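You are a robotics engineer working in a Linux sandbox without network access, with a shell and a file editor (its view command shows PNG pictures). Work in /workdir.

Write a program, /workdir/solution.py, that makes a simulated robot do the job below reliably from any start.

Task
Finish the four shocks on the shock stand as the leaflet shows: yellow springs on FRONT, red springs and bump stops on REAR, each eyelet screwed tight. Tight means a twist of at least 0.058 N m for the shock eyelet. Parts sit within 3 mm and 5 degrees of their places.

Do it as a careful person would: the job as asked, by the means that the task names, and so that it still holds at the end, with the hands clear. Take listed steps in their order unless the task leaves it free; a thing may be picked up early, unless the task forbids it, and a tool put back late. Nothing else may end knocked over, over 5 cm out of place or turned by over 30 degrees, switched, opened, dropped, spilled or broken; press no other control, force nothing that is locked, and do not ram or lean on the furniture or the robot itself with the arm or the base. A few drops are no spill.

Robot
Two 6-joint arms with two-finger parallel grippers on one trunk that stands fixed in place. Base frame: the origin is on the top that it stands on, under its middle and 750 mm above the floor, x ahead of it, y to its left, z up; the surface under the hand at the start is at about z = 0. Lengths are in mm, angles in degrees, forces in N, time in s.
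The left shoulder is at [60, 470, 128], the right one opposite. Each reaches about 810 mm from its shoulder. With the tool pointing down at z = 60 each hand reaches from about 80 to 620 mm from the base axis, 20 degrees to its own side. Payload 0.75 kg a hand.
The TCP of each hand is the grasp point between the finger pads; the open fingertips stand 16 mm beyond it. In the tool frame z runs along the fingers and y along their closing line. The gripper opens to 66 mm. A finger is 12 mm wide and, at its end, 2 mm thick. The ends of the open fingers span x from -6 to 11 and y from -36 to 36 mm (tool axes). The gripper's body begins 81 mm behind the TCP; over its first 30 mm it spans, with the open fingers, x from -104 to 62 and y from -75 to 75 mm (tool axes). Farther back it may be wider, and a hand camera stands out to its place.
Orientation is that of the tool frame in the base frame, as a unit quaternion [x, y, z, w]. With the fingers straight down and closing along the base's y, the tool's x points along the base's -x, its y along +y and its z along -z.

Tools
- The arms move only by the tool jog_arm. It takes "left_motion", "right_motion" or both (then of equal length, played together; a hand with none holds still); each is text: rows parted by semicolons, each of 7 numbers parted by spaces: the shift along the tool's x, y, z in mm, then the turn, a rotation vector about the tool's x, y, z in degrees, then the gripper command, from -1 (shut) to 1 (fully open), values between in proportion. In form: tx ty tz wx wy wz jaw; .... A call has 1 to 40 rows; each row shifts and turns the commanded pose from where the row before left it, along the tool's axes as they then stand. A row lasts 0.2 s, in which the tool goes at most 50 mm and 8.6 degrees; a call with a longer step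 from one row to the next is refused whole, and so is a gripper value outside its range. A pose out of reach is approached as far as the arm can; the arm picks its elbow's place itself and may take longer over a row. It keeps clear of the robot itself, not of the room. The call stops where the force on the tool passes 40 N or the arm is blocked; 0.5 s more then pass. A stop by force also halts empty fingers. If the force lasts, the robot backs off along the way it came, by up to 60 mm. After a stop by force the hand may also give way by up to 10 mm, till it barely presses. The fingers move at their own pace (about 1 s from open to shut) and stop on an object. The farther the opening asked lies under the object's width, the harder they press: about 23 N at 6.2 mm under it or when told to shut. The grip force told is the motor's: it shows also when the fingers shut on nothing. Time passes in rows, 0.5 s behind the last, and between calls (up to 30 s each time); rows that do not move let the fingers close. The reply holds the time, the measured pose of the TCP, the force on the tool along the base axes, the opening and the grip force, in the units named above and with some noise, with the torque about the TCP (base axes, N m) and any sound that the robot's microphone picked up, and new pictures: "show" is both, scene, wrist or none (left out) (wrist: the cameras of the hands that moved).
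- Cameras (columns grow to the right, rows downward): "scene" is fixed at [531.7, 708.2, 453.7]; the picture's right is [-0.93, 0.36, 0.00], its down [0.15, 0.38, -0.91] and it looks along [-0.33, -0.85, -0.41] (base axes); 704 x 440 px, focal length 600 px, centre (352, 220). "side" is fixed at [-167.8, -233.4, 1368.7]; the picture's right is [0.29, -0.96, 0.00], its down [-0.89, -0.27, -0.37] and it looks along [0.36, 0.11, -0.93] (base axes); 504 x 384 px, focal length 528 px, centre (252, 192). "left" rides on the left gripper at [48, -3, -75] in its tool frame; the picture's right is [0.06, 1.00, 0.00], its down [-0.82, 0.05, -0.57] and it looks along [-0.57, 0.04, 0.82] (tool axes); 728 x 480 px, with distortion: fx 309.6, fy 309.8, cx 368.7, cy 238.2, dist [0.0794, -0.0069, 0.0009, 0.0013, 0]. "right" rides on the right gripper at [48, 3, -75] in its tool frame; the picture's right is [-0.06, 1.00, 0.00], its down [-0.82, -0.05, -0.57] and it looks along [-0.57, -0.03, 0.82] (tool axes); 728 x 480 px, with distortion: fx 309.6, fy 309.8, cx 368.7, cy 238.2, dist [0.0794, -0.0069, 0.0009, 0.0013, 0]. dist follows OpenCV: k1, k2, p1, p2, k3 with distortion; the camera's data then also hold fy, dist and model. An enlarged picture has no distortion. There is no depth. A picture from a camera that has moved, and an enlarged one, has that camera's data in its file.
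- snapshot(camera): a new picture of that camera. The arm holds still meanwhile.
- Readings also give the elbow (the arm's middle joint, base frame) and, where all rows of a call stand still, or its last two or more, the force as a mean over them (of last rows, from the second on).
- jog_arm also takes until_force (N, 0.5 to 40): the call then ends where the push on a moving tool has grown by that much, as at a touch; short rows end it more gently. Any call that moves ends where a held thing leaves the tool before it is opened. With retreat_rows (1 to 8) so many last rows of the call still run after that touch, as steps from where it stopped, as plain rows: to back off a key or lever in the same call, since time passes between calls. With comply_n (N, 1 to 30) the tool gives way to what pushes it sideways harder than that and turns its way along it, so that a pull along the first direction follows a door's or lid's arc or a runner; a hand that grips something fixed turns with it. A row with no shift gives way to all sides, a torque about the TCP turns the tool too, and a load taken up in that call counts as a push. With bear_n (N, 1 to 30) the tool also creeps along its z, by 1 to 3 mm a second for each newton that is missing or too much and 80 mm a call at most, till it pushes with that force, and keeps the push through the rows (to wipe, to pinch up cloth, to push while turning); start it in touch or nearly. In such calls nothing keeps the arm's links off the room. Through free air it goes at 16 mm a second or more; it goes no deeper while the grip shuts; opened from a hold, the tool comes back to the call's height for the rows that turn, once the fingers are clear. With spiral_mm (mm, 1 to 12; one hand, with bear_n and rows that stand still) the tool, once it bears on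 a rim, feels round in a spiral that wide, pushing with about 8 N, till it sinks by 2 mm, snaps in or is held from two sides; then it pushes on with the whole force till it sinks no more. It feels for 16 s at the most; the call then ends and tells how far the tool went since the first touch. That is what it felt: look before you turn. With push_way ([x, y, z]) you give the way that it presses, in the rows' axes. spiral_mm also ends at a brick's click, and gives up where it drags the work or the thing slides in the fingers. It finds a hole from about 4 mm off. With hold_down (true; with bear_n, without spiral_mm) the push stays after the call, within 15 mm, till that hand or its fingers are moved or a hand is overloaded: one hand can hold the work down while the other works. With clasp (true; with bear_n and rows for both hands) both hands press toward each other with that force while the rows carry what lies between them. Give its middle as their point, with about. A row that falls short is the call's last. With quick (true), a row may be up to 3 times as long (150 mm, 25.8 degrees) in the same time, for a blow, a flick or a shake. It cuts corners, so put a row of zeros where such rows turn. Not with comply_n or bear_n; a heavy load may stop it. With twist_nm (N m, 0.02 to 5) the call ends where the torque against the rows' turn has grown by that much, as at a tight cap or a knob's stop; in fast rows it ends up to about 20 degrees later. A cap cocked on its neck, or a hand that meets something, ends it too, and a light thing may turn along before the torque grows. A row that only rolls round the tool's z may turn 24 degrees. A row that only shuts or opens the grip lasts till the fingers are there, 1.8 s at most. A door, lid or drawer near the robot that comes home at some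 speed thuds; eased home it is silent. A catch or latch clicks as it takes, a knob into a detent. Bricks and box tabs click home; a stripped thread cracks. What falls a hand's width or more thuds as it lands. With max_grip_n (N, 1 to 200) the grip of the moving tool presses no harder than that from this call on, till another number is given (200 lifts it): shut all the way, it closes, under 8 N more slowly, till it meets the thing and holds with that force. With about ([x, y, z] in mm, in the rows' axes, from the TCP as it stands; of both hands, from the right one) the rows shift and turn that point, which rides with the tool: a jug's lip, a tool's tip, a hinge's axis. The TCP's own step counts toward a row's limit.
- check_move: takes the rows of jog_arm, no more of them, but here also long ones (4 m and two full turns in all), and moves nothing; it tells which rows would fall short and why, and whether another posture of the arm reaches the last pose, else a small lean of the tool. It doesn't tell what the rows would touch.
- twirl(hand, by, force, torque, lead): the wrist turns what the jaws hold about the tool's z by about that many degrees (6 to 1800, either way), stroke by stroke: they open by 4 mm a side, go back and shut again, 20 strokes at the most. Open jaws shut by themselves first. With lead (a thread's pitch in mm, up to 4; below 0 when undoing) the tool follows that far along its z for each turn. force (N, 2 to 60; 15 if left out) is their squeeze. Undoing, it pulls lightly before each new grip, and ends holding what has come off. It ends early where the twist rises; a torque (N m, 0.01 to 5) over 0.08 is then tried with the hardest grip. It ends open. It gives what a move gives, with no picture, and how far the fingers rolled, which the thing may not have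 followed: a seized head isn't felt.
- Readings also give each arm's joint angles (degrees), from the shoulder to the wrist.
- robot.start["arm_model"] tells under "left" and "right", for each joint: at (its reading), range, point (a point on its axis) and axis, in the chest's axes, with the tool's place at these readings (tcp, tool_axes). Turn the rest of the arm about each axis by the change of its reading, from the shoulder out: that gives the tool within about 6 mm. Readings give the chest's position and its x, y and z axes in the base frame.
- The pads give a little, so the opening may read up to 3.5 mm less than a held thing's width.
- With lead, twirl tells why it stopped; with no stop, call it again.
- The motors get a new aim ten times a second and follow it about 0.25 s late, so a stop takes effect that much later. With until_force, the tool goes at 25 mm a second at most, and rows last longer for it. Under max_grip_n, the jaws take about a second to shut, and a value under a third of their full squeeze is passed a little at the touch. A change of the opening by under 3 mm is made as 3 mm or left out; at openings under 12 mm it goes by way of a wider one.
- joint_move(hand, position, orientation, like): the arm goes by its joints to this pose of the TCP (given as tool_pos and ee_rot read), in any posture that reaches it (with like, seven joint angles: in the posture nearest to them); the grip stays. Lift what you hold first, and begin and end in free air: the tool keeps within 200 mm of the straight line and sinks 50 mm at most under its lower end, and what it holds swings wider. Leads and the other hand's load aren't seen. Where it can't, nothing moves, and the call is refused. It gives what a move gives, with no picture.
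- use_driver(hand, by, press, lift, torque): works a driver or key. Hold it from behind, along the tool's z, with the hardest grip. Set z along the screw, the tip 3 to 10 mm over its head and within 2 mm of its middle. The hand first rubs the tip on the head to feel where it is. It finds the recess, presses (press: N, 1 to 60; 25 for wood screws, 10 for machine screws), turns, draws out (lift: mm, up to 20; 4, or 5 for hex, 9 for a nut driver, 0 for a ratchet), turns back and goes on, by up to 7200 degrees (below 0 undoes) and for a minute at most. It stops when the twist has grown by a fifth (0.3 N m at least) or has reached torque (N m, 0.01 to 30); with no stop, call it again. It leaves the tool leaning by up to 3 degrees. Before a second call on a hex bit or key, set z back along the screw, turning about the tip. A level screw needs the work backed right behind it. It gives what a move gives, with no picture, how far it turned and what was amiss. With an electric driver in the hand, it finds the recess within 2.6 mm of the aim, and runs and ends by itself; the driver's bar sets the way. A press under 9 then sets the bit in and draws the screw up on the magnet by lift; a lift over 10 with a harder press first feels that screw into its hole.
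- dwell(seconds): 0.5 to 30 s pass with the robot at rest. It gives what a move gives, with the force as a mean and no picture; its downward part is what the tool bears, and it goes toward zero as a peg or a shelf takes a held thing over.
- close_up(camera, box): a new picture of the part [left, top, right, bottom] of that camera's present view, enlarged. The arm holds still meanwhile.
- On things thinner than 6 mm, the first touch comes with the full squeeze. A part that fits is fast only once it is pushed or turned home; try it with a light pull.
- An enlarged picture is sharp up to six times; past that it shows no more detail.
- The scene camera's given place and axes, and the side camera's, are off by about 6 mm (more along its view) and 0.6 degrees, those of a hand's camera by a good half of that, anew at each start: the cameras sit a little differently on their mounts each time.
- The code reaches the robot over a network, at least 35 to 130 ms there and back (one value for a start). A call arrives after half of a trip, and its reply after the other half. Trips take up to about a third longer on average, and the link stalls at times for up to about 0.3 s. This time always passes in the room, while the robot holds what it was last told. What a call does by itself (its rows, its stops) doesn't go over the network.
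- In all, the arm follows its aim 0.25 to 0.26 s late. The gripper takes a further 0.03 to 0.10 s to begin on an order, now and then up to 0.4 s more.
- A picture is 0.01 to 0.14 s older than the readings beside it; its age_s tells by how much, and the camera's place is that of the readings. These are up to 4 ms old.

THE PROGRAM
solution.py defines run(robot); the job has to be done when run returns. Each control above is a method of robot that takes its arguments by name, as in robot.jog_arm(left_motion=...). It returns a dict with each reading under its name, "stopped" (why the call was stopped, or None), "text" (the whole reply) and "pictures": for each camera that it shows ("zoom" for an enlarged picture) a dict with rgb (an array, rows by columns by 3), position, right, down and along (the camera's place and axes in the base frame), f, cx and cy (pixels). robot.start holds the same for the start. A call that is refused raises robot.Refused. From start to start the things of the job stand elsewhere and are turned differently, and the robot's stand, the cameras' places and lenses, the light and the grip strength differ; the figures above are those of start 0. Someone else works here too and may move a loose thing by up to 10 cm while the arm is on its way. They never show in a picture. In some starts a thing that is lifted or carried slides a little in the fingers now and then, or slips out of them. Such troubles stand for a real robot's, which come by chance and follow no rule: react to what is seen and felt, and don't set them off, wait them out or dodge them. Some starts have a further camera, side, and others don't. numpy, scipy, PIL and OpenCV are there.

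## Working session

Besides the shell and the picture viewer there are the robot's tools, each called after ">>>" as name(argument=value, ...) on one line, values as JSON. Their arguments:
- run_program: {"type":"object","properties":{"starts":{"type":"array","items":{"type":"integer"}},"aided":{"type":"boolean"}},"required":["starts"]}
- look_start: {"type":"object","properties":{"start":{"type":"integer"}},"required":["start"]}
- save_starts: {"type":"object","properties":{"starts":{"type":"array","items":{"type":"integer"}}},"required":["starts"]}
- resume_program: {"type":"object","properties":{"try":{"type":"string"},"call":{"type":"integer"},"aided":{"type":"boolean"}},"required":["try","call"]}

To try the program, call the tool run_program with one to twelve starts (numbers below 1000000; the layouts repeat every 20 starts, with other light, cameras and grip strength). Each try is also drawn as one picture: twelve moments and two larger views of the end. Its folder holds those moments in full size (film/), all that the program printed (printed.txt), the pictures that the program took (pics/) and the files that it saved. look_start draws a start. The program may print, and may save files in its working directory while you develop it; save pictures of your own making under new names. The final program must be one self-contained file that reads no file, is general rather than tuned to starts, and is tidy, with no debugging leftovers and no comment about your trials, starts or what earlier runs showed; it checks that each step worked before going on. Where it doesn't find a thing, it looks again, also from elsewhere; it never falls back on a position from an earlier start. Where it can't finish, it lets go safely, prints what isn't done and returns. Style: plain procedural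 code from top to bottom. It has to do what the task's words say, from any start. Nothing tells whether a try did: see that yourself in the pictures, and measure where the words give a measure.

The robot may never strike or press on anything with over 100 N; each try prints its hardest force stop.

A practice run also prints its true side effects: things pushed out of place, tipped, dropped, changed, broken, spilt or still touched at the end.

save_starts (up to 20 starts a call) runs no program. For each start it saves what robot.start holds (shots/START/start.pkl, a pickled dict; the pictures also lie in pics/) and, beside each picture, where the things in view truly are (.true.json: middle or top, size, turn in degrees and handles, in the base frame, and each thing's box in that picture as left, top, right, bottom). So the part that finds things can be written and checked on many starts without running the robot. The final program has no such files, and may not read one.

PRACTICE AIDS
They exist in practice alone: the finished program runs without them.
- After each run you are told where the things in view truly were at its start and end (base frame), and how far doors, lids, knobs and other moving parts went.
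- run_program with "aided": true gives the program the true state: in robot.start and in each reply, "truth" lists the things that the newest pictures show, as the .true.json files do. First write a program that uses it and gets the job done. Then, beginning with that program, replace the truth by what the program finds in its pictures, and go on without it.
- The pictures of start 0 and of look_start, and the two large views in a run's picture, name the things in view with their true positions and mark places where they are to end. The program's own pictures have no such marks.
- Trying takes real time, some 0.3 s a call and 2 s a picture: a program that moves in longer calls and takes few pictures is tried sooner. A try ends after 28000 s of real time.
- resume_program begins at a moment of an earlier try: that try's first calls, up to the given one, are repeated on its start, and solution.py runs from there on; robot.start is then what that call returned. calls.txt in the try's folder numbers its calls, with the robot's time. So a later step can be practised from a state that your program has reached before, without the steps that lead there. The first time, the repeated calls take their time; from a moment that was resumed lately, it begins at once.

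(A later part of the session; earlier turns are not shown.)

```bash
cd /workdir; cut -c1-210 runs/003_start0/printed.txt
```

```text
['stopped', 'text', 'clock', 'left_tool_pos', 'left_ee_rot', 'left_ft_force', 'left_torque', 'left_finger_gap', 'left_grasp_force', 'left_joint angles', 'left_elbow', 'right_tool_pos', 'right_ee_rot', 'right_ft
start wall 0.00 clk 0.0 [318.0, -154.8, 237.2] [-0.92  0.69  0.23] [-0.4, -0.5, -0.3] [0.01, 0.02, 0.01] 65.9 [50.7, 10.3, 0.0, 75.0, 0.0, 95.8, 50.4] None
zero wall 0.28 clk 0.8 [318.0, -155.1, 237.3] [-1.03  0.69  0.23] [-0.3, -1.0, -0.6] [0.05, 0.04, -0.01] 65.9 [50.7, 10.3, 0.0, 75.0, 0.0, 95.9, 50.4] None
clock: 0.8
left_tool_pos: [279.3, 73.5, 285.4]
left_ee_rot: [0.004, 1.0, 0.01, -0.006]
left_ft_force: [0.9, -0.9, 1.2]
left_mean force: [0.35, -1.46, 1.23]
left_torque: [0.08, -0.03, 0.02]
left_finger_gap: 65.9
left_grasp_force: 0.0
left_joint angles: [61.0, 24.3, 0.0, 44.5, 0.1, 112.4, 60.6]
left_elbow: [146.0, 313.9, 377.2]
right_tool_pos: [318.0, -155.1, 237.3]
right_ee_rot: [-0.002, 1.0, -0.009, -0.006]
right_ft_force: [-0.3, -1.0, -0.6]
right_mean force: [-0.14, -0.5, -0.32]
right_torque: [0.05, 0.04, -0.01]
right_finger_gap: 65.9
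right_grasp_force: 0.0
right_joint angles: [50.7, 10.3, 0.0, 75.0, 0.0, 95.9, 50.4]
right_elbow: [130.9, -383.1, 413.0]
right joints allow a turn about the tool's z of: [120.0, -220.0]
chest position: [-0.0, 0.1, 127.9]
chest axes: [[1.0, 0.0, 0.0], [0.0, 1.0, 0.0], [0.0, 0.0, 1.0]] ['stopped', 'text', 'clock', 'left_tool_pos', 'left_ee_rot', 'left_ft_force', 'left_mean force', 'left_torque', 'left_finger_gap', 'left_grasp_for
zero wall 0.25 clk 1.5 [318.0, -155.1, 237.3] [-1.03  0.69  0.23] [-0.4, -0.2, -0.1] [0.11, -0.02, 0.0] 65.9 [50.7, 10.3, 0.0, 75.0, 0.0, 95.9, 50.4] None
zero wall 0.24 clk 2.3 [318.0, -155.1, 237.3] [-1.03  0.69  0.23] [0.6, -0.9, -0.3] [0.06, 0.0, 0.02] 65.9 [50.7, 10.3, 0.0, 75.0, 0.0, 95.9, 50.4] None
zero wall 0.24 clk 3.0 [318.0, -155.0, 237.3] [-1.03  0.69  0.23] [0.3, 0.3, -0.8] [0.07, 0.03, 0.04] 65.9 [50.7, 10.3, 0.0, 75.0, 0.0, 95.9, 50.4] None
up20 wall 0.30 clk 3.8 [316.3, -156.8, 255.9] [-1.15  0.8   0.23] [-3.2, -2.2, -2.5] [0.04, -0.04, 0.0] 65.9 [50.7, 10.3, 0.0, 71.4, 0.0, 99.6, 50.4] None
zero wall 0.23 clk 4.5 [316.2, -156.8, 256.2] [-1.15  0.8   0.23] [-2.4, -3.1, -2.9] [0.05, -0.01, 0.0] 65.9 [50.7, 10.3, 0.0, 71.4, 0.0, 99.7, 50.4] None
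dn20 wall 0.28 clk 5.3 [317.9, -154.7, 240.0] [-0.92  0.57  0.23] [0.9, 1.1, 1.5] [-0.04, 0.02, 0.01] 65.9 [50.7, 10.3, 0.0, 74.5, 0.0, 96.3, 50.4] None
zero wall 0.49 clk 6.0 [318.0, -154.7, 239.4] [-0.92  0.57  0.23] [1.8, 2.7, 1.2] [-0.04, 0.05, 0.02] 65.9 [50.7, 10.3, 0.0, 74.6, 0.0, 96.2, 50.4] None
x+1 wall 0.24 clk 6.8 [317.8, -155.0, 238.4] [-0.92  0.69  0.23] [2.6, 2.9, 2.9] [-0.05, 0.06, 0.05] 65.9 [50.7, 10.3, 0.0, 74.8, 0.0, 96.1, 50.5] None
x+1 wall 0.24 clk 7.5 [317.6, -155.1, 236.6] [-1.03  0.8   0.23] [2.9, 4.0, 2.7] [-0.04, 0.05, 0.08] 65.9 [50.7, 10.3, 0.0, 75.2, 0.0, 95.8, 50.5] None
x+1 wall 0.25 clk 8.2 [317.4, -155.4, 235.6] [-1.15  0.8   0.23] [3.5, 3.2, 2.7] [-0.06, 0.02, 0.07] 65.9 [50.7, 10.3, 0.0, 75.3, 0.0, 95.8, 50.5] None
x+1 wall 0.25 clk 9.0 [317.3, -155.4, 235.6] [-1.15  0.8   0.23] [3.4, 3.3, 2.2] [-0.06, 0.04, 0.04] 65.9 [50.7, 10.3, 0.0, 75.3, 0.0, 95.8, 50.5] None
x+1 wall 0.28 clk 9.8 [315.6, -154.8, 234.4] [-1.26  0.92  0.23] [3.8, 3.3, 1.8] [-0.07, 0.01, 0.09] 65.9 [51.0, 10.3, 0.0, 75.6, 0.0, 95.7, 50.8] None
x+1 wall 0.28 clk 10.5 [314.6, -154.5, 233.6] [-1.26  1.03  0.23] [4.8, 4.2, 1.8] [-0.02, 0.03, 0.03] 65.9 [51.1, 10.3, 0.0, 75.8, 0.0, 95.6, 50.9] None
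x+1 wall 0.40 clk 11.2 [314.5, -154.5, 233.6] [-1.26  1.03  0.23] [3.8, 3.2, 1.4] [0.0, 0.01, 0.03] 65.9 [51.1, 10.3, 0.0, 75.8, 0.0, 95.6, 50.9] None
x+1 wall 0.27 clk 12.0 [313.6, -154.0, 233.5] [-1.26  1.03  0.11] [3.0, 4.3, 0.7] [-0.03, 0.02, 0.09] 65.9 [51.3, 10.2, 0.0, 76.0, 0.0, 95.5, 51.1] None
x+1 wall 0.24 clk 12.7 [313.3, -153.9, 233.6] [-1.26  1.03  0.23] [4.0, 3.7, 1.0] [0.03, 0.01, 0.08] 65.9 [51.3, 10.2, 0.0, 76.0, 0.0, 95.5, 51.1] None
x+1 wall 0.24 clk 13.5 [311.9, -154.6, 232.8] [-1.37  1.03  0.23] [4.7, 5.3, 2.3] [-0.06, 0.02, 0.08] 65.9 [51.4, 9.9, 0.0, 76.4, 0.0, 95.4, 51.2] None
x-1 wall 0.25 clk 14.2 [311.8, -154.6, 232.8] [-1.37  1.03  0.23] [3.4, 3.0, 1.8] [0.0, -0.01, 0.03] 65.9 [51.4, 9.9, 0.0, 76.5, 0.0, 95.4, 51.2] None
x-1 wall 0.24 clk 15.0 [311.7, -154.7, 232.9] [-1.37  1.03  0.23] [0.9, 3.0, -0.3] [0.0, -0.03, -0.07] 65.9 [51.4, 9.9, 0.0, 76.5, 0.0, 95.4, 51.2] None
x-1 wall 0.24 clk 15.7 [311.7, -154.7, 233.0] [-1.37  1.03  0.23] [0.1, 0.2, -1.7] [0.06, -0.04, -0.03] 65.9 [51.4, 9.9, 0.0, 76.5, 0.0, 95.4, 51.2] None
x-1 wall 0.43 clk 16.5 [311.6, -154.8, 233.3] [-1.37  1.03  0.23] [-1.5, -2.1, -2.5] [0.06, -0.06, -0.05] 65.9 [51.4, 9.9, 0.0, 76.4, 0.0, 95.5, 51.2] None
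x-1 wall 0.24 clk 17.2 [311.9, -154.5, 235.1] [-1.26  0.92  0.23] [-2.2, -2.4, -2.6] [0.05, -0.08, -0.08] 65.9 [51.4, 9.9, 0.0, 76.1, 0.0, 95.6, 51.2] None
x-1 wall 0.25 clk 18.0 [312.5, -153.7, 236.6] [-1.03  0.69  0.23] [-3.1, -2.8, -2.5] [0.05, -0.04, -0.04] 65.9 [51.4, 9.9, 0.0, 75.8, 0.0, 95.7, 51.1] None
x-1 wall 0.25 clk 18.7 [312.6, -153.7, 236.8] [-1.03  0.69  0.23] [-3.2, -2.7, -2.2] [0.06, -0.07, -0.06] 65.9 [51.4, 9.9, 0.0, 75.7, 0.0, 95.7, 51.1] None
x-1 wall 0.25 clk 19.5 [313.5, -154.3, 236.6] [-1.03  0.69  0.34] [-3.5, -2.7, -2.0] [-0.01, -0.02, -0.03] 65.9 [51.3, 9.9, 0.0, 75.7, 0.0, 95.7, 50.9] None
x-1 wall 0.26 clk 20.2 [314.4, -154.1, 237.3] [-0.92  0.57  0.34] [-4.6, -3.6, -3.1] [0.13, -0.02, -0.05] 65.9 [51.2, 9.9, 0.0, 75.5, 0.0, 95.7, 50.8] None
x-1 wall 0.24 clk 21.0 [314.4, -154.3, 237.4] [-0.92  0.69  0.34] [-3.1, -3.1, -3.4] [0.08, -0.04, -0.04] 65.9 [51.2, 10.0, 0.0, 75.5, 0.0, 95.8, 50.8] None
x-1 wall 0.41 clk 21.7 [315.1, -154.1, 238.4] [-0.92  0.57  0.34] [-4.0, -4.2, -2.5] [0.03, -0.03, -0.05] 65.9 [51.1, 10.1, 0.0, 75.2, 0.0, 95.9, 50.8] None
x-1 wall 0.24 clk 22.5 [316.5, -154.9, 238.0] [-0.92  0.57  0.34] [-3.7, -3.1, -2.9] [0.01, -0.02, -0.03] 65.9 [50.9, 10.1, 0.0, 75.1, 0.0, 95.9, 50.5] None
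x-1 wall 0.25 clk 23.2 [317.6, -154.4, 237.6] [-0.92  0.69  0.34] [-3.9, -3.9, -2.9] [0.04, -0.01, -0.07] 65.9 [50.8, 10.3, 0.0, 75.0, 0.0, 95.9, 50.5] None
x-1 wall 0.26 clk 23.9 [318.4, -153.8, 237.5] [-0.92  0.69  0.34] [-3.6, -3.3, -2.9] [0.04, -0.01, -0.04] 65.9 [50.8, 10.5, 0.0, 74.7, 0.0, 95.9, 50.4] None
y+1 wall 0.23 clk 24.7 [318.6, -153.7, 237.8] [-0.92  0.69  0.34] [-1.8, -2.2, -1.1] [-0.01, 0.05, -0.03] 65.9 [50.8, 10.5, 0.0, 74.6, 0.0, 96.0, 50.4] None
y+1 wall 0.22 clk 25.4 [318.8, -153.6, 237.2] [-1.03  0.69  0.34] [-3.5, -3.2, -2.2] [0.03, -0.01, -0.04] 65.9 [50.7, 10.6, 0.0, 74.6, 0.0, 96.0, 50.4] None
y+1 wall 0.25 clk 26.2 [319.9, -152.4, 237.6] [-0.92  0.69  0.34] [-3.8, -3.8, -3.9] [0.06, 0.0, 0.03] 65.9 [50.7, 10.9, 0.0, 74.1, 0.0, 96.2, 50.4] None
y+1 wall 0.41 clk 26.9 [320.3, -151.7, 236.9] [-1.03  0.69  0.34] [-2.8, -4.3, -2.3] [0.01, -0.03, 0.03] 65.9 [50.7, 11.2, 0.0, 73.9, 0.0, 96.2, 50.4] None
y+1 wall 0.23 clk 27.7 [321.0, -150.9, 237.4] [-0.92  0.69  0.34] [-3.1, -4.0, -3.2] [0.04, -0.04, -0.03] 65.9 [50.7, 11.3, 0.0, 73.6, 0.0, 96.3, 50.4] None
y+1 wall 0.23 clk 28.4 [321.2, -150.6, 236.9] [-1.03  0.69  0.34] [-3.6, -3.8, -2.7] [0.04, 0.0, 0.03] 65.9 [50.7, 11.4, 0.0, 73.6, 0.0, 96.3, 50.4] None
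y+1 wall 0.23 clk 29.2 [321.5, -150.4, 236.5] [-1.03  0.69  0.23] [-3.3, -3.6, -1.6] [-0.03, 0.0, 0.07] 65.9 [50.8, 11.6, 0.0, 73.4, 0.0, 96.3, 50.5] None
y+1 wall 0.22 clk 29.9 [321.8, -149.8, 237.0] [-0.92  0.69  0.23] [-2.5, -4.8, -2.7] [0.03, -0.06, 0.06] 65.9 [50.8, 11.6, 0.0, 73.3, 0.0, 96.3, 50.5] None
y+1 wall 0.23 clk 30.7 [321.7, -149.7, 237.4] [-1.03  0.69  0.11] [-2.5, -3.5, -2.4] [0.02, -0.05, 0.05] 65.9 [50.8, 11.6, 0.0, 73.1, 0.0, 96.4, 50.6] None
y+1 wall 0.23 clk 31.4 [321.9, -148.4, 238.1] [-1.03  0.69  0.11] [-1.9, -4.1, -2.1] [0.05, -0.02, 0.08] 65.9 [50.9, 11.9, 0.0, 72.7, 0.0, 96.6, 50.7] None
y-1 wall 0.42 clk 32.2 [321.9, -148.2, 238.2] [-1.03  0.69  0.23] [-2.1, -2.8, -0.5] [-0.04, 0.01, -0.01] 65.9 [50.9, 11.9, 0.0, 72.6, 0.0, 96.7, 50.7] None
y-1 wall 0.25 clk 32.9 [321.9, -148.1, 238.2] [-0.92  0.69  0.23] [0.1, -1.1, -0.1] [0.04, -0.02, 0.01] 65.9 [50.9, 11.9, 0.0, 72.6, 0.0, 96.7, 50.7] None
y-1 wall 0.24 clk 33.7 [321.9, -148.1, 238.2] [-0.92  0.69  0.23] [-0.9, -0.9, -1.7] [0.01, -0.01, 0.02] 65.9 [50.9, 11.9, 0.0, 72.6, 0.0, 96.7, 50.7] None
y-1 wall 0.24 clk 34.4 [321.8, -148.1, 238.2] [-1.03  0.69  0.23] [0.4, 0.3, 0.7] [0.0, 0.04, 0.01] 65.9 [50.9, 11.9, 0.0, 72.6, 0.0, 96.7, 50.7] None
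y-1 wall 0.23 clk 35.2 [321.8, -148.2, 238.1] [-1.03  0.69  0.23] [2.5, 3.6, 1.6] [-0.07, 0.05, -0.04] 65.9 [50.9, 11.9, 0.0, 72.6, 0.0, 96.7, 50.7] None
y-1 wall 0.24 clk 35.9 [321.1, -148.9, 234.9] [-1.26  0.92  0.23] [2.3, 4.5, 2.4] [-0.06, 0.03, -0.06] 65.9 [50.9, 11.9, 0.0, 73.2, 0.0, 96.4, 50.7] None
y-1 wall 0.25 clk 36.7 [321.1, -149.0, 234.8] [-1.26  0.92  0.23] [2.4, 4.2, 1.3] [-0.07, 0.01, -0.08] 65.9 [50.9, 11.9, 0.0, 73.2, 0.0, 96.4, 50.6] None
y-1 wall 0.40 clk 37.4 [320.8, -149.7, 234.1] [-1.37  1.03  0.34] [3.8, 4.1, 2.3] [-0.03, 0.03, -0.04] 65.9 [50.9, 11.9, 0.0, 73.4, 0.0, 96.4, 50.6] None
y-1 wall 0.24 clk 38.1 [320.6, -150.0, 234.1] [-1.37  1.03  0.34] [3.8, 4.6, 2.8] [-0.04, 0.02, -0.06] 65.9 [50.9, 11.9, 0.0, 73.5, 0.0, 96.4, 50.6] None
y-1 wall 0.22 clk 38.9 [321.0, -151.6, 234.4] [-1.37  1.03  0.34] [3.7, 4.9, 2.5] [-0.08, 0.03, -0.07] 65.9 [50.7, 11.7, 0.0, 73.7, 0.0, 96.4, 50.4] None
y-1 wall 0.22 clk 39.6 [320.8, -151.9, 234.4] [-1.37  1.03  0.34] [3.9, 4.5, 2.0] [-0.04, 0.06, -0.05] 65.9 [50.7, 11.6, 0.0, 73.8, 0.0, 96.3, 50.4] None
y-1 wall 0.22 clk 40.4 [321.4, -153.5, 234.3] [-1.37  1.15  0.34] [3.5, 5.1, 2.1] [-0.06, 0.04, -0.06] 65.9 [50.5, 11.4, 0.0, 74.1, 0.0, 96.3, 50.2] None
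y-1 wall 0.22 clk 41.1 [320.7, -154.5, 233.2] [-1.37  1.15  0.34] [3.7, 5.7, 1.5] [-0.04, 0.08, -0.05] 65.9 [50.4, 11.1, 0.0, 74.7, 0.0, 95.9, 50.1] None
y-1 wall 0.25 clk 41.9 [320.5, -155.6, 234.0] [-1.26  1.03  0.34] [3.6, 4.7, 1.7] [-0.02, 0.07, -0.06] 65.9 [50.4, 10.8, 0.0, 74.9, 0.0, 95.9, 50.1] None
z-1 wall 0.36 clk 42.6 [320.3, -155.8, 234.0] [-1.37  1.03  0.34] [2.9, 3.6, -0.3] [0.08, -0.04, -0.07] 65.9 [50.4, 10.8, 0.0, 74.9, 0.0, 96.0, 50.0] None
z-1 wall 0.27 clk 43.4 [319.8, -156.7, 234.4] [-1.6   1.15  0.34] [-0.6, 0.1, -1.5] [0.06, 0.0, -0.07] 65.9 [50.4, 10.8, 0.0, 74.9, 0.0, 96.3, 50.0] None
z-1 wall 0.24 clk 44.1 [320.1, -157.1, 234.6] [-1.6   1.15  0.34] [-1.1, 0.3, -2.6] [0.04, -0.03, -0.07] 65.9 [50.3, 10.8, 0.0, 74.9, 0.0, 96.3, 50.0] None
z-1 wall 0.27 clk 44.9 [320.0, -157.2, 236.3] [-1.6   1.15  0.34] [-0.8, -1.6, -2.8] [0.05, -0.05, -0.05] 65.9 [50.3, 10.8, 0.0, 74.6, 0.0, 96.6, 50.0] None
z-1 wall 0.26 clk 45.6 [319.8, -157.4, 237.0] [-1.6   1.15  0.34] [-1.5, -0.8, -2.2] [0.03, -0.06, -0.05] 65.9 [50.3, 10.8, 0.0, 74.4, 0.0, 96.8, 49.9] None
z-1 wall 0.25 clk 46.4 [320.0, -157.3, 237.6] [-1.49  1.15  0.34] [-1.8, -1.1, -2.9] [0.05, -0.04, -0.02] 65.9 [50.3, 10.8, 0.0, 74.3, 0.0, 96.9, 49.9] None
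z-1 wall 0.22 clk 47.1 [320.1, -157.5, 239.0] [-1.49  1.15  0.34] [-1.2, 0.8, -2.8] [0.07, -0.04, -0.05] 65.9 [50.3, 10.8, 0.0, 74.1, 0.0, 97.1, 49.9] None
z-1 wall 0.42 clk 47.9 [320.3, -157.3, 240.5] [-1.37  1.15  0.34] [-1.8, -0.5, -2.9] [0.04, -0.04, -0.06] 65.9 [50.2, 10.8, 0.0, 73.8, 0.0, 97.3, 49.9] None
z-1 wall 0.30 clk 48.6 [320.2, -157.7, 241.8] [-1.37  1.15  0.34] [-1.1, -1.5, -2.8] [0.03, -0.01, -0.04] 65.9 [50.2, 10.8, 0.0, 73.5, 0.0, 97.6, 49.9] None
z-1 wall 0.24 clk 49.4 [320.3, -157.7, 242.8] [-1.37  1.15  0.34] [-1.0, -0.9, -3.3] [0.05, -0.02, -0.04] 65.9 [50.2, 10.8, 0.0, 73.4, 0.0, 97.7, 49.9] None
z+1 wall 0.23 clk 50.1 [320.3, -157.4, 243.5] [-1.37  1.03  0.34] [-2.1, -1.4, -2.2] [0.08, 0.01, -0.01] 65.9 [50.2, 10.8, 0.0, 73.2, 0.0, 97.7, 49.9] None
z+1 wall 0.23 clk 50.9 [320.7, -157.1, 243.6] [-1.26  0.92  0.34] [-0.5, 1.2, -0.8] [-0.06, 0.04, 0.02] 65.9 [50.2, 10.7, 0.0, 73.2, 0.0, 97.6, 49.9] None
z+1 wall 0.23 clk 51.6 [321.3, -156.8, 243.5] [-1.15  0.8   0.34] [0.2, 1.6, 2.6] [-0.05, 0.04, 0.0] 65.9 [50.2, 10.7, 0.0, 73.2, 0.0, 97.4, 49.9] None
z+1 wall 0.22 clk 52.4 [321.5, -156.2, 242.4] [-1.03  0.69  0.34] [2.1, 2.8, 2.0] [-0.05, 0.0, 0.0] 65.9 [50.2, 10.7, 0.0, 73.5, 0.0, 97.0, 49.9] None
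z+1 wall 0.35 clk 53.1 [321.8, -155.8, 241.8] [-0.92  0.69  0.34] [1.9, 2.6, 2.3] [-0.07, 0.06, -0.04] 65.9 [50.2, 10.7, 0.0, 73.6, 0.0, 96.8, 49.9] None
z+1 wall 0.24 clk 53.9 [321.9, -156.1, 240.7] [-0.92  0.69  0.34] [2.3, 3.0, 1.9] [-0.04, 0.03, -0.03] 65.9 [50.2, 10.7, 0.0, 73.8, 0.0, 96.7, 49.9] None
z+1 wall 0.24 clk 54.6 [321.9, -156.1, 240.0] [-0.92  0.69  0.34] [1.6, 2.9, 1.5] [-0.03, 0.04, -0.04] 65.9 [50.2, 10.7, 0.0, 73.9, 0.0, 96.5, 49.9] None
z+1 wall 0.22 clk 55.3 [321.8, -156.3, 238.2] [-1.03  0.8   0.34] [2.5, 1.7, 1.2] [-0.06, 0.06, 0.0] 65.9 [50.2, 10.7, 0.0, 74.3, 0.0, 96.3, 49.9] None
z+1 wall 0.24 clk 56.1 [322.0, -156.1, 238.0] [-1.03  0.69  0.34] [1.0, 2.9, 1.4] [-0.05, 0.03, 0.02] 65.9 [50.2, 10.7, 0.0, 74.3, 0.0, 96.2, 49.9] None
z+1 wall 0.24 clk 56.8 [322.3, -155.9, 237.2] [-0.92  0.69  0.34] [1.7, 2.1, 1.7] [0.0, 0.05, -0.03] 65.9 [50.2, 10.7, 0.0, 74.5, 0.0, 96.0, 49.9] None
z+1 wall 0.24 clk 57.6 [321.7, -156.5, 235.4] [-1.15  0.8   0.34] [2.9, 3.8, 2.3] [-0.04, 0.08, -0.05] 65.9 [50.2, 10.7, 0.0, 74.9, 0.0, 95.8, 49.9] None
z+1 wall 0.45 clk 58.3 [321.9, -156.2, 233.9] [-1.15  0.8   0.34] [2.5, 4.6, 2.3] [-0.05, 0.01, -0.07] 65.9 [50.2, 10.7, 0.0, 75.1, 0.0, 95.6, 49.9] None
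z+1 wall 0.22 clk 59.1 [321.7, -156.4, 233.4] [-1.15  0.8   0.34] [2.8, 3.5, 1.3] [-0.03, 0.07, -0.03] 65.9 [50.2, 10.7, 0.0, 75.3, 0.0, 95.5, 49.9] None
z+1 wall 0.25 clk 59.8 [321.7, -156.7, 231.0] [-1.15  0.92  0.23] [2.5, 3.8, 2.2] [-0.05, 0.04, 0.0] 65.9 [50.2, 10.7, 0.0, 75.7, 0.0, 95.1, 49.9] None
long wall 1.98 clk 68.4 [321.4, -157.6, 231.0] [-1.15  0.92  0.23] [1.0, 3.0, 1.6] [-0.01, 0.0, -0.03] 65.9 [50.1, 10.5, 0.0, 75.9, 0.0, 95.1, 49.8] None
0.8373360633850098 ['stopped', 'text', 'taken', 'truth', 'pictures'] taken
0.5451982021331787 ['stopped', 'text', '4.05 times; it has an f, cx and cy of its own', 'truth', 'pictures'] 4.05 times; it has an f, cx and cy of its own
shut wall 0.99 clk 70.0 [321.4, -157.7, 231.0] [-1.15  0.92  0.23] [2.6, 2.1, 0.5] [-0.03, 0.03, 0.01] 0.0 [50.1, 10.5, 0.0, 75.9, 0.0, 95.1, 49.8] None
[{'name': 'preload collar', 'centre': [323.0, 152.0, 21.0], 'size': [27.0, 27.0, 9.0], 'yaw': -65.0, 'tilt': 0, 'foot_top_z': [16.0, 25.0]}, {'name': 'short spring', 'centre': [430.0, 143.0, 47.0], 'size': [24.
{'stopped': None, 'text': "right hand would fall short: row 2 (row 2: the arm would meet the robot's body; short by 310.0 mm and 0.0 degrees; no clear posture reaches the last pose from here)", 'right hand woul
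```

```bash
cd /workdir
mkdir -p dev; cat > dev/base.py <<'E'
import numpy as np, time, pickle
from scipy.spatial.transform import Rotation as Rot
np.set_printoptions(precision=2, suppress=True, linewidth=170)
DOWN = Rot.from_quat([0,1,0,0])
def orient(yaw=0, pitch=0, roll=0):
    return Rot.from_euler('z', yaw, degrees=True)*DOWN*Rot.from_euler('yx', [pitch, roll], degrees=True)
class B:
    def __init__(s, robot):
        s.r=robot; s.last=robot.start; s.log=[]
        s.cmd={h:(np.array(robot.start[h+'_tool_pos']), Rot.from_quat(robot.start[h+'_ee_rot'])) for h in ('left','right')}
        s.jaw={'left':1,'right':1}
    def rows(s,h,p,R,step=35,ang=8,jaw=None,n=None):
        p0,R0=s.cmd[h]; p=np.array(p,float)
        w=(R0.inv()*R).as_rotvec(degrees=True)
        n=n or int(max(1,np.ceil(np.linalg.norm(p-p0)/step),np.ceil(np.linalg.norm(w)/ang)))
        if jaw is not None: s.jaw[h]=jaw
        out=[];Rc=R0
        for i in range(n):
            out.append([*Rc.inv().apply((p-p0)/n),*(w/n),s.jaw[h]]); Rc=Rc*Rot.from_rotvec(w/n,degrees=True)
        s.cmd[h]=(p,R)
        return out
    def play(s,h,rows,**k):
        for i in range(0,len(rows),40):
            s.last=s.r.jog_arm(**{h+'_motion':';'.join(' '.join('%.4f'%v for v in w) for w in rows[i:i+40])},**k)
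        if s.last['stopped']: print('STOP',s.last['stopped'])
        return s.last
    def go(s,h,p,R,step=35,ang=8,jaw=None,hold=1,**k):
        rows=s.rows(h,p,R,step,ang,jaw)
        return s.play(h,rows+[[0]*6+[s.jaw[h]]]*hold,**k)
    def snap(s,cam,tag='',box=None):
        r=s.r.snapshot(camera=cam) if box is None else s.r.close_up(camera=cam,box=box)
        pic=r['pictures'][cam if box is None else 'zoom']
        s.log.append(dict(cam=cam,tag=tag,box=box,pic=pic,read={k:v for k,v in s.last.items() if k not in('pictures','truth','text')},cmd={h:(c[0],c[1].as_quat()) for h,c in s.cmd.items()},truth=r.get('truth')))
        return pic
    def save(s,name='log.pkl'):
        pickle.dump(dict(log=s.log,model=s.r.start.get('arm_model')),open(name,'wb'))
E
cat > solution.py <<'E'
import sys; sys.path.insert(0,'/workdir/dev')
from base import *
def run(robot):
    b=B(robot); rng=np.random.default_rng(1)
    for h,o,sg in (('right','left',-1),('left','right',1)):
        b.go(o,[250,-sg*330,280],orient())
        for i in range(36):
            y=rng.uniform(-60,330)*sg-50
            x=rng.uniform(230,420); z=rng.uniform(175,260)
            yaw=rng.uniform(-70,70) if i%3 else 0
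            pitch=rng.uniform(-25,10) if i%2 else 0
            roll=rng.uniform(-15,15) if i%4==1 else 0
            r=b.go(h,[x,y,z],orient(yaw,pitch,roll),hold=2)
            b.snap(h,'cal')
            if i%6==0:
                for d in ([4,0,0],[0,4,0],[-8,-8,0]):
                    b.go(h,b.cmd[h][0]+d,b.cmd[h][1],hold=2); b.snap(h,'near')
    b.save()
E
```

```text
(no output)
```

>>> run_program(starts=[0,1])

```text
start 0: the program ran to its end; ended at 215 s after 218 calls; force stops 0; side effects: none; picture: runs/004_start0/film.png
truly, at the start (base frame, mm): preload collar middle [323.0, 152.0, 21.0], turned -65.0 degrees; short spring middle [430.0, 143.0, 47.0], turned -90.0 degrees; spring cup middle [465.0, 4.0, 22.0], turned -97.0 degrees; preload collar middle [512.0, -398.0, 5.0], turned 167.0 degrees; short spring middle [437.0, -215.0, 47.0], turned -131.0 degrees; spring cup middle [379.0, -405.0, 6.0], turned 147.0 degrees; preload collar middle [384.0, 96.0, 21.0], turned -44.0 degrees; long spring middle [430.0, 85.0, 54.0], turned -90.0 degrees; spring cup middle [213.0, 78.0, 22.0], turned -136.0 degrees; bump stop middle [448.0, 203.0, 22.0], turned -176.0 degrees; preload collar middle [176.0, -328.0, 5.0], turned -117.0 degrees; long spring middle [430.0, -293.0, 54.0], turned -90.0 degrees; spring cup middle [343.0, -254.0, 22.0], turned 84.0 degrees; bump stop middle [430.0, -351.0, 22.0], turned -90.0 degrees; shock eyelet middle [270.0, 201.0, 30.0], turned -90.0 degrees; shock eyelet middle [270.0, -351.0, 30.0], turned -90.0 degrees
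truly, at the end (base frame, mm): preload collar middle [323.0, 152.0, 21.0], turned -65.0 degrees; short spring middle [430.0, 143.0, 47.0], turned -90.0 degrees; spring cup middle [465.0, 4.0, 22.0], turned -97.0 degrees; preload collar middle [512.0, -398.0, 5.0], turned 167.0 degrees; short spring middle [437.0, -215.0, 47.0], turned -131.0 degrees; spring cup middle [379.0, -405.0, 6.0], turned 147.0 degrees; preload collar middle [384.0, 96.0, 21.0], turned -44.0 degrees; long spring middle [430.0, 85.0, 54.0], turned -90.0 degrees; spring cup middle [213.0, 78.0, 22.0], turned -136.0 degrees; bump stop middle [448.0, 203.0, 22.0], turned -176.0 degrees; preload collar middle [176.0, -328.0, 5.0], turned -117.0 degrees; long spring middle [430.0, -293.0, 54.0], turned -90.0 degrees; spring cup middle [343.0, -254.0, 22.0], turned 84.0 degrees; bump stop middle [430.0, -351.0, 22.0], turned -90.0 degrees; shock eyelet middle [270.0, 201.0, 30.0], turned -90.0 degrees; shock eyelet middle [270.0, -351.0, 30.0], turned -90.0 degrees

start 1: the program ran to its end; ended at 217 s after 218 calls; force stops 0; side effects: none; picture: runs/004_start1/film.png
truly, at the start (base frame, mm): preload collar middle [231.0, 224.0, 21.0], turned 145.0 degrees; short spring middle [430.0, 243.0, 47.0], turned -90.0 degrees; spring cup middle [237.0, -43.0, 22.0], turned -75.0 degrees; preload collar middle [286.0, -170.0, 21.0], turned 25.0 degrees; short spring middle [430.0, -135.0, 47.0], turned -90.0 degrees; spring cup middle [177.0, -112.0, 6.0], turned 143.0 degrees; preload collar middle [221.0, 45.0, 21.0], turned 100.0 degrees; long spring middle [408.0, 190.0, 54.0], turned -179.0 degrees; spring cup middle [253.0, 120.0, 22.0], turned 106.0 degrees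; bump stop middle [430.0, 301.0, 22.0], turned -90.0 degrees; preload collar middle [207.0, -300.0, 5.0], turned -68.0 degrees; long spring middle [415.0, -176.0, 54.0], turned 122.0 degrees; spring cup middle [322.0, -282.0, 22.0], turned 21.0 degrees; bump stop middle [430.0, -251.0, 22.0], turned -90.0 degrees; shock eyelet middle [291.0, 306.0, 21.0], turned 30.0 degrees; shock eyelet middle [270.0, -251.0, 30.0], turned -90.0 degrees
truly, at the end (base frame, mm): preload collar middle [231.0, 224.0, 21.0], turned 145.0 degrees; short spring middle [430.0, 243.0, 47.0], turned -90.0 degrees; spring cup middle [237.0, -43.0, 22.0], turned -75.0 degrees; preload collar middle [286.0, -170.0, 21.0], turned 25.0 degrees; short spring middle [430.0, -135.0, 47.0], turned -90.0 degrees; spring cup middle [177.0, -112.0, 6.0], turned 143.0 degrees; preload collar middle [221.0, 45.0, 21.0], turned 100.0 degrees; long spring middle [408.0, 190.0, 54.0], turned -179.0 degrees; spring cup middle [253.0, 120.0, 22.0], turned 106.0 degrees; bump stop middle [430.0, 301.0, 22.0], turned -90.0 degrees; preload collar middle [207.0, -300.0, 5.0], turned -68.0 degrees; long spring middle [415.0, -176.0, 54.0], turned 122.0 degrees; spring cup middle [322.0, -282.0, 22.0], turned 21.0 degrees; bump stop middle [430.0, -251.0, 22.0], turned -90.0 degrees; shock eyelet middle [291.0, 306.0, 21.0], turned 30.0 degrees; shock eyelet middle [270.0, -251.0, 30.0], turned -90.0 degrees
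```

```bash
cd /workdir; ls -la --time-style=full-iso runs/004_start*/ runs/005_start*/ 2>/dev/null | grep -E "log.pkl|solution|runs"
```

```text
runs/004_start0/:
-rw-r--r-- 1 agent agent 113416465 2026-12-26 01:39:37.742055290 +0000 log.pkl
-rw-r--r-- 1 agent agent       770 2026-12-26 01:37:06.118774053 +0000 solution.py
runs/004_start1/:
-rw-r--r-- 1 agent agent 113416465 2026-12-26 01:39:32.834055083 +0000 log.pkl
-rw-r--r-- 1 agent agent       770 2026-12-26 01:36:53.867234680 +0000 solution.py
```

```bash
cd /workdir; df -h . | tail -1; free -g | head -2; ls runs/004_start0/pics | head -12; python3 -c "
import pickle, numpy as np
from PIL import Image
L=pickle.load(open('runs/004_start0/log.pkl','rb'))['log']
W=Image.new('RGB',(728*2,480*2))
for k,i in enumerate([0,5,14,60]): W.paste(Image.fromarray(L[i]['pic']['rgb']),(728*(k%2),480*(k//2)))
W.save('v/a.png')
"
```

```text
/dev/vda        252G  1.8G   80G   3% /
               total        used        free      shared  buff/cache   available
Mem:               3           0           3           0           0           3
000_left.json
000_left.png
000_right.json
000_right.png
000_scene.json
000_scene.png
000_side.json
000_side.png
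003_right.json
003_right.png
006_right.json
006_right.png
```

View /workdir/v/a.png

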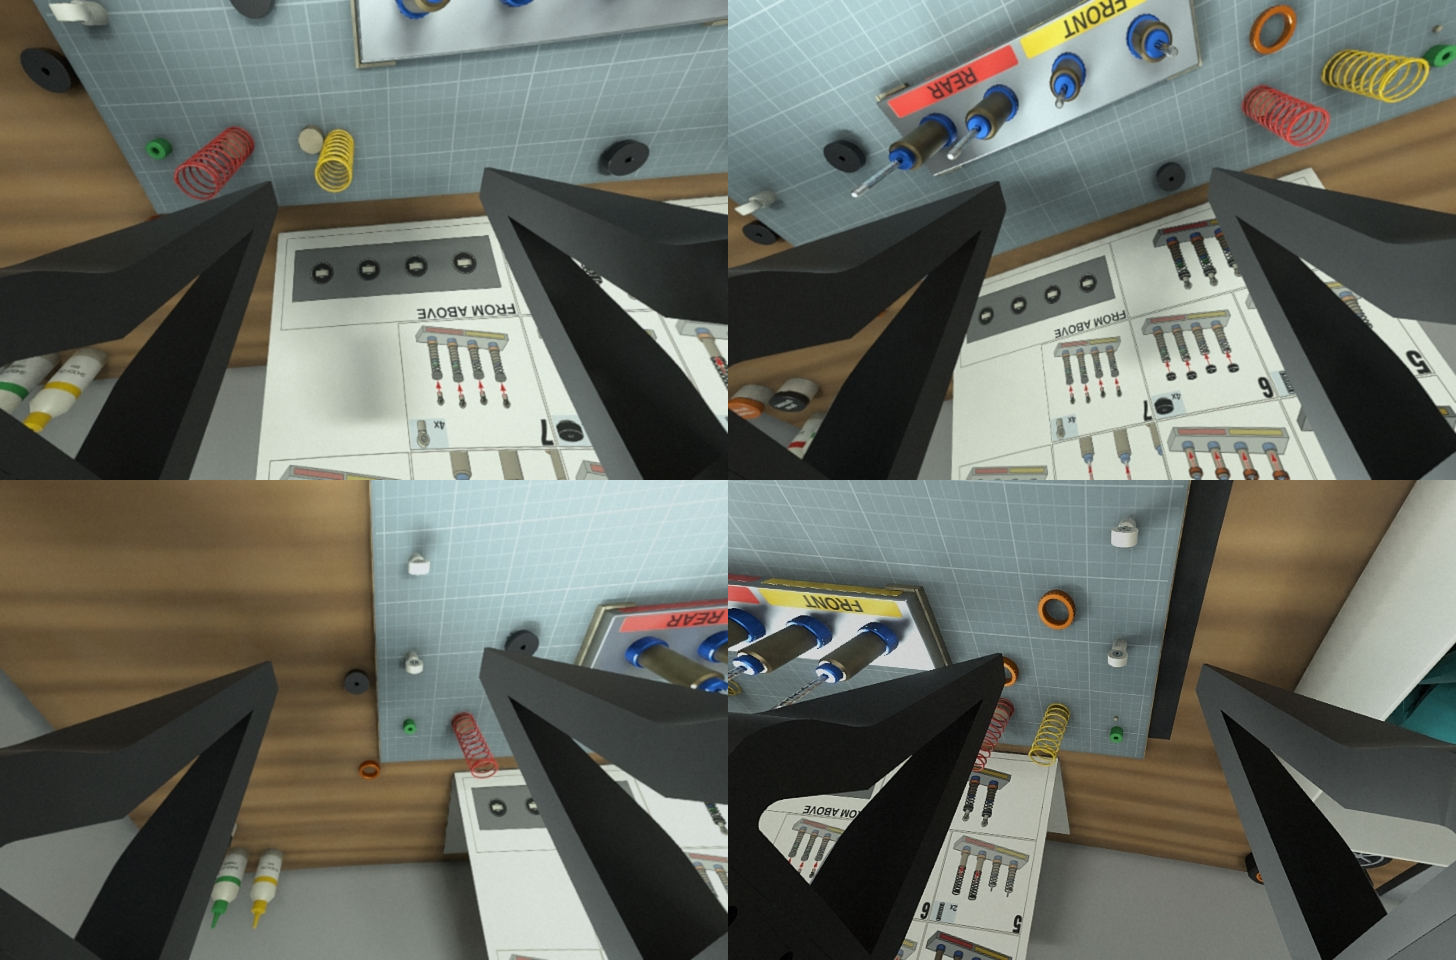

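```bash
cd /workdir; cat > dev/grid.py <<'E'
import numpy as np, cv2
from scipy.spatial.transform import Rotation as Rot
MAT_Z = 16.0
def rays(pic, uv):
    uv=np.asarray(uv,float).reshape(-1,2)
    K=np.array([[pic['f'],0,pic['cx']],[0,pic.get('fy',pic['f']),pic['cy']],[0,0,1.]])
    n=cv2.undistortPoints(uv[:,None,:],K,np.asarray(pic.get('dist',np.zeros(5)),float)).reshape(-1,2)
    return np.c_[n,np.ones(len(n))]
def mat_mask(rgb):
    c=cv2.GaussianBlur(rgb.astype(np.float32),(0,0),2)+4
    r,g,b=c[...,0],c[...,1],c[...,2]
    m=(np.log(b/r)>0.05)&(np.log(g/r)>0.04)&(np.log(b/g)<0.2)&(np.log(g/r)<0.45)&(g>40)
    return cv2.erode(m.astype(np.uint8),np.ones((5,5),np.uint8))>0
def ridges(pic, sig=1.2):
    rgb=pic['rgb']
    g=np.log(rgb.astype(np.float32).mean(2)+8)
    s=cv2.GaussianBlur(g,(0,0),sig)
    gx=cv2.Sobel(s,cv2.CV_32F,1,0)/8; gy=cv2.Sobel(s,cv2.CV_32F,0,1)/8
    xx=cv2.Sobel(s,cv2.CV_32F,2,0)/4; yy=cv2.Sobel(s,cv2.CV_32F,0,2)/4; xy=cv2.Sobel(s,cv2.CV_32F,1,1)/4
    a=cv2.GaussianBlur((xx-yy)/2,(0,0),1.5); b=cv2.GaussianBlur(xy,(0,0),1.5)
    th=0.5*np.arctan2(-b,-a); nx,ny=np.cos(th),np.sin(th)
    lam=xx*nx*nx+2*xy*nx*ny+yy*ny*ny
    t=-(gx*nx+gy*ny)/np.minimum(lam,-1e-6)
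    coh=np.hypot(a,b)
    ok=mat_mask(rgb)&(lam<-0.002)&(lam>-0.06)&(np.abs(t)<0.6)&(coh>0.0007)
    ok[:4]=ok[-4:]=False; ok[:,:4]=ok[:,-4:]=False
    v,u=np.nonzero(ok)
    n=np.c_[nx[ok],ny[ok]]
    uv=np.c_[u,v]+n*t[ok][:,None]
    d=rays(pic,uv); e=rays(pic,uv+np.c_[-n[:,1],n[:,0]])
    N=np.cross(d,e); N/=np.linalg.norm(N,axis=1)[:,None]
    return d,N,-lam[ok],uv
def on_plane(R,p,d,z=MAT_Z):
    w=d@R.T; k=(z-p[2])/np.minimum(w[:,2],-1e-3)
    return p+w*k[:,None],k
def fit_rot(R,N,st):
    w0=np.minimum(st,0.012)
    for sc in (0.12,0.08,0.05,0.04,0.03,0.03):
        for _ in range(2):
            W=N@R.T; ax=(np.abs(W[:,1])<np.abs(W[:,0])).astype(int)
            r=W[np.arange(len(W)),ax]; J=np.cross(W,np.eye(3)[ax])
            w=w0/(1+(r/sc)**2)**2
            R=Rot.from_rotvec(-np.linalg.solve((J.T*w)@J+1e-6*np.eye(3),(J.T*w)@r)).as_matrix()@R
    return R
def refine(R,p,d,N,st,f,scales=(2.0,1.2,0.8,0.5,0.4,0.4)):
    W=N@R.T; ax=(np.abs(W[:,1])<np.abs(W[:,0])).astype(int)
    keep=np.abs(W[np.arange(len(W)),ax])<0.2
    d,st,c=d[keep],st[keep],1-ax[keep]; i=np.arange(len(d))
    for sc in scales:
        P,k=on_plane(R,p,d); w_=d@R.T
        r=(P[i,c]+5)%10-5
        G=np.eye(3)[c].copy(); G[:,2]=-w_[i,c]/np.minimum(w_[:,2],-1e-3)
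        mmpx=np.linalg.norm(G,axis=1)*k/f
        J=np.c_[G,np.cross(P-p,G)]
        w=np.minimum(st,0.01)/0.01/(1+(r/(sc*np.maximum(1,mmpx)))**2)**2/mmpx**2*(mmpx<2.2)*(k>0)
        H=(J.T*w)@J
        x=-np.linalg.solve(H+1e-6*np.eye(6),(J.T*w)@r)
        p=p+x[:3]; R=Rot.from_rotvec(x[3:]).as_matrix()@R
    inl=(np.abs(r)<0.7*mmpx+0.1)&(mmpx<2.2)
    return R,p,dict(n=inl.sum(),frac=inl.mean(),rms=np.sqrt(np.mean((r/mmpx)[inl]**2)),H=H,P=P[inl],c=c[inl],st=(st*np.maximum(mmpx,0.7))[inl])
def grid_pose(pic,R,p):
    d,N,st,uv=ridges(pic)
    if len(d)<200: return None
    R=fit_rot(R,N,st)
    W=N@R.T; ax=(np.abs(W[:,1])<np.abs(W[:,0])).astype(int); i=np.arange(len(d)); c=1-ax
    P,k=on_plane(R,p,d); keep=(np.abs(W[i,ax])<0.1)&(k<450)
    U=((P-p)[i,c])[keep]; ck=c[keep]; best=None
    for s in np.arange(0.88,1.12,0.002):
        E=np.exp(2j*np.pi*U*s/10); z=np.array([E[ck==0].sum(),E[ck==1].sum()])
        if best is None or np.abs(z).sum()>best[0]: best=(np.abs(z).sum(),s,z)
    _,s,z=best; p=p.copy(); p[2]=MAT_Z+(p[2]-MAT_Z)*s
    p[:2]+=(-np.angle(z)/2/np.pi*10-p[:2]+5)%10-5
    R,p,info=refine(R,p,d,N,st,pic['f'])
    for a in (0,1):
        m=info['c']==a; idx=np.round(info['P'][m,a]/10).astype(int)%5
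        sc=np.array([np.mean(info['st'][m][idx==j]) if (idx==j).sum()>5 else 0 for j in range(5)])
        j=np.argmax(sc); p[a]-=((j+2)%5-2)*10; info['bold%d'%a]=np.sort(sc)[-1]/max(1e-9,np.sort(sc)[-2])
    return R,p,info
def pic_pose(pic):
    M=np.array([pic['right'],pic['down'],pic['along']]).T
    return Rot.from_matrix(M).as_matrix(),np.array(pic['position'],float)
E
cat > dev/t1.py <<'E'
import sys,pickle,time; sys.path.insert(0,'/workdir/dev')
from grid import *
np.set_printoptions(precision=2, suppress=True, linewidth=170)
D=pickle.load(open(sys.argv[1]+'/log.pkl','rb')); out=[]
for n,e in enumerate(D['log']):
    if e['cam'] not in('left','right') or e['box']: continue
    R0,p0=pic_pose(e['pic']); t=time.time()
    g=grid_pose(e['pic'],R0,p0)
    if g is None: print(n,'none'); continue
    R,p,i=g
    if n%int(sys.argv[2])==0: print(n,e['cam'][0],p0.round(0),p-p0,Rot.from_matrix(R@R0.T).as_rotvec(degrees=True),i['n'],'%.2f %.2f b %.2f %.2f t%.2f'%(i['frac'],i['rms'],i['bold0'],i['bold1'],time.time()-t))
    out.append(dict(n=n,cam=e['cam'],tag=e['tag'],R=R,p=p,R0=R0,p0=p0,read=e['read'],cmd=e['cmd'],H=i['H'],frac=i['frac'],cnt=i['n']))
pickle.dump(dict(obs=out,model=D['model']),open(sys.argv[1]+'/poses.pkl','wb'))
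E
python3 dev/t1.py runs/004_start0 5; python3 dev/t1.py runs/004_start1 9
```

```text
0 r [ 358. -186.  263.] [-26.65   5.04   5.07] [-6.47  5.19 -1.05] 2748 0.25 0.46 b 2.24 1.27 t0.09
5 r [322. -17. 293.] [-22.92 -10.28 -18.6 ] [-3.44  5.91 -0.33] 2795 0.28 0.44 b 2.02 1.56 t0.07
10 r [ 218. -144.  324.] [-5.68 10.46  4.25] [ 3.02  8.19 -0.55] 6659 0.48 0.40 b 2.22 1.59 t0.08
15 r [292. -60. 315.] [-4.48 26.63 -0.93] [9.1  8.19 1.13] 2017 0.26 0.46 b 2.16 1.39 t0.05
20 r [ 247. -347.  250.] [-25.84  23.42   2.9 ] [ 0.42  5.58 -0.76] 4430 0.51 0.38 b 2.16 2.36 t0.06
25 r [275. -79. 317.] [-8.03 11.39  5.23] [-6.51  7.8  -0.91] 3519 0.30 0.46 b 1.99 1.72 t0.07
30 r [ 246. -295.  310.] [-20.82  -0.94   5.44] [ 5.18  5.52 -0.37] 4444 0.48 0.42 b 2.52 2.10 t0.06
35 r [ 361. -232.  289.] [ 0.73 22.87 -0.16] [ 0.93 -0.18 -0.7 ] 6535 0.84 0.27 b 2.49 2.47 t0.06
40 r [ 245. -101.  251.] [  3.59 -24.45   1.62] [ 0.11  1.13 -0.73] 5671 0.59 0.38 b 2.58 2.55 t0.06
45 r [ 355. -322.  307.] [-49.99  22.1   -0.23] [ 0.65 -0.4  -0.63] 6624 0.91 0.27 b 2.45 2.62 t0.05
50 r [ 237. -227.  256.] [15.96 11.34  8.01] [ 3.4  3.9 -0.5] 5273 0.43 0.44 b 2.34 1.95 t0.07
55 l [257. 218. 334.] [ 12.29 -16.99   3.63] [-11.5   12.4   -3.34] 2334 0.30 0.41 b 1.92 1.31 t0.05
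60 l [227. 214. 238.] [-36.36 -17.65  10.72] [-2.5   5.77 -1.  ] 4094 0.50 0.35 b 2.25 2.23 t0.05
65 l [206. 376. 261.] [-18.88   5.57 -28.89] [-23.8   11.59  -5.8 ] 922 0.18 0.44 b 1.11 1.61 t0.04
70 l [318. 206. 274.] [-31.67  -8.08  15.53] [ 5.47  5.53 -1.21] 2466 0.37 0.46 b 2.40 1.90 t0.05
75 l [300. 186. 259.] [-28.61  17.02  12.26] [ 0.51  6.71 -0.85] 3749 0.47 0.40 b 1.88 2.24 t0.06
80 l [335. 356. 267.] [-13.96  -8.14   4.3 ] [-24.49   8.54  -6.92] 518 0.26 0.40 b 1.04 2.04 t0.03
85 l [259.  47. 232.] [  4.37 -13.49 -20.02] [-5.06  3.07 -1.19] 3095 0.31 0.43 b 1.59 1.55 t0.07
90 l [166.  11. 316.] [-7.39 -8.34 19.37] [-3.07  9.97 -2.09] 4821 0.43 0.39 b 2.39 1.55 t0.07
95 l [169. 136. 295.] [-22.59   1.44  25.05] [ 3.57  7.92 -0.59] 3055 0.34 0.44 b 2.53 2.15 t0.06
100 l [344.  38. 292.] [-10.67  -9.05  -6.85] [ 6.45  9.44 -1.31] 2732 0.27 0.42 b 2.02 1.68 t0.06
105 l [247. 187. 292.] [-40.79 -12.21  10.15] [-3.27  3.53 -1.43] 3976 0.56 0.40 b 2.58 2.09 t0.05
0 r [ 361. -185.  266.] [ 11.79 -14.03   8.62] [-0.22  1.99 -2.2 ] 4291 0.33 0.44 b 1.89 1.85 t0.09
9 r [ 215. -145.  323.] [ 14.52 -22.23   5.82] [ 2.27  2.75 -2.14] 6060 0.45 0.38 b 1.70 2.04 t0.07
18 r [ 242. -348.  249.] [ 18.57 -18.16  16.89] [-0.83  2.96 -1.32] 2151 0.24 0.44 b 1.24 1.31 t0.06
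27 r [ 242. -295.  308.] [  4.4  -10.9   10.54] [-0.76 -0.08 -2.11] 3313 0.36 0.42 b 1.71 1.68 t0.06
36 r [ 233. -249.  327.] [ -4.12 -23.79   2.29] [ 2.17 -1.38 -2.01] 5418 0.51 0.33 b 1.81 1.60 t0.06
45 r [ 354. -324.  304.] [-23.9   16.    -5.06] [ 3.16  2.66 -0.54] 2820 0.30 0.42 b 1.07 1.86 t0.06
54 l [255. 217. 333.] [ 2.95 23.81 -4.74] [ 1.82 -0.98 -1.15] 7782 0.55 0.34 b 2.17 2.07 t0.07
63 l [206. 372. 262.] [-28.1  -15.48   2.67] [ 0.57  3.95 -2.01] 3697 0.34 0.41 b 1.18 1.79 t0.07
72 l [303. 189. 258.] [-28.11 -22.13   0.52] [ 0.94  3.76 -1.4 ] 5037 0.34 0.45 b 2.30 2.01 t0.09
81 l [175.  -8. 266.] [-21.03 -23.44   3.39] [ 0.4   5.01 -1.36] 5187 0.32 0.40 b 1.25 1.82 t0.09
90 l [169.  11. 313.] [-16.06  23.91  19.16] [ 0.8   5.3  -1.02] 5249 0.34 0.41 b 2.18 1.20 t0.09
99 l [344.  35. 290.] [-21.05  24.15   6.36] [ 1.15  4.9  -0.72] 6088 0.35 0.43 b 2.14 1.64 t0.09
```

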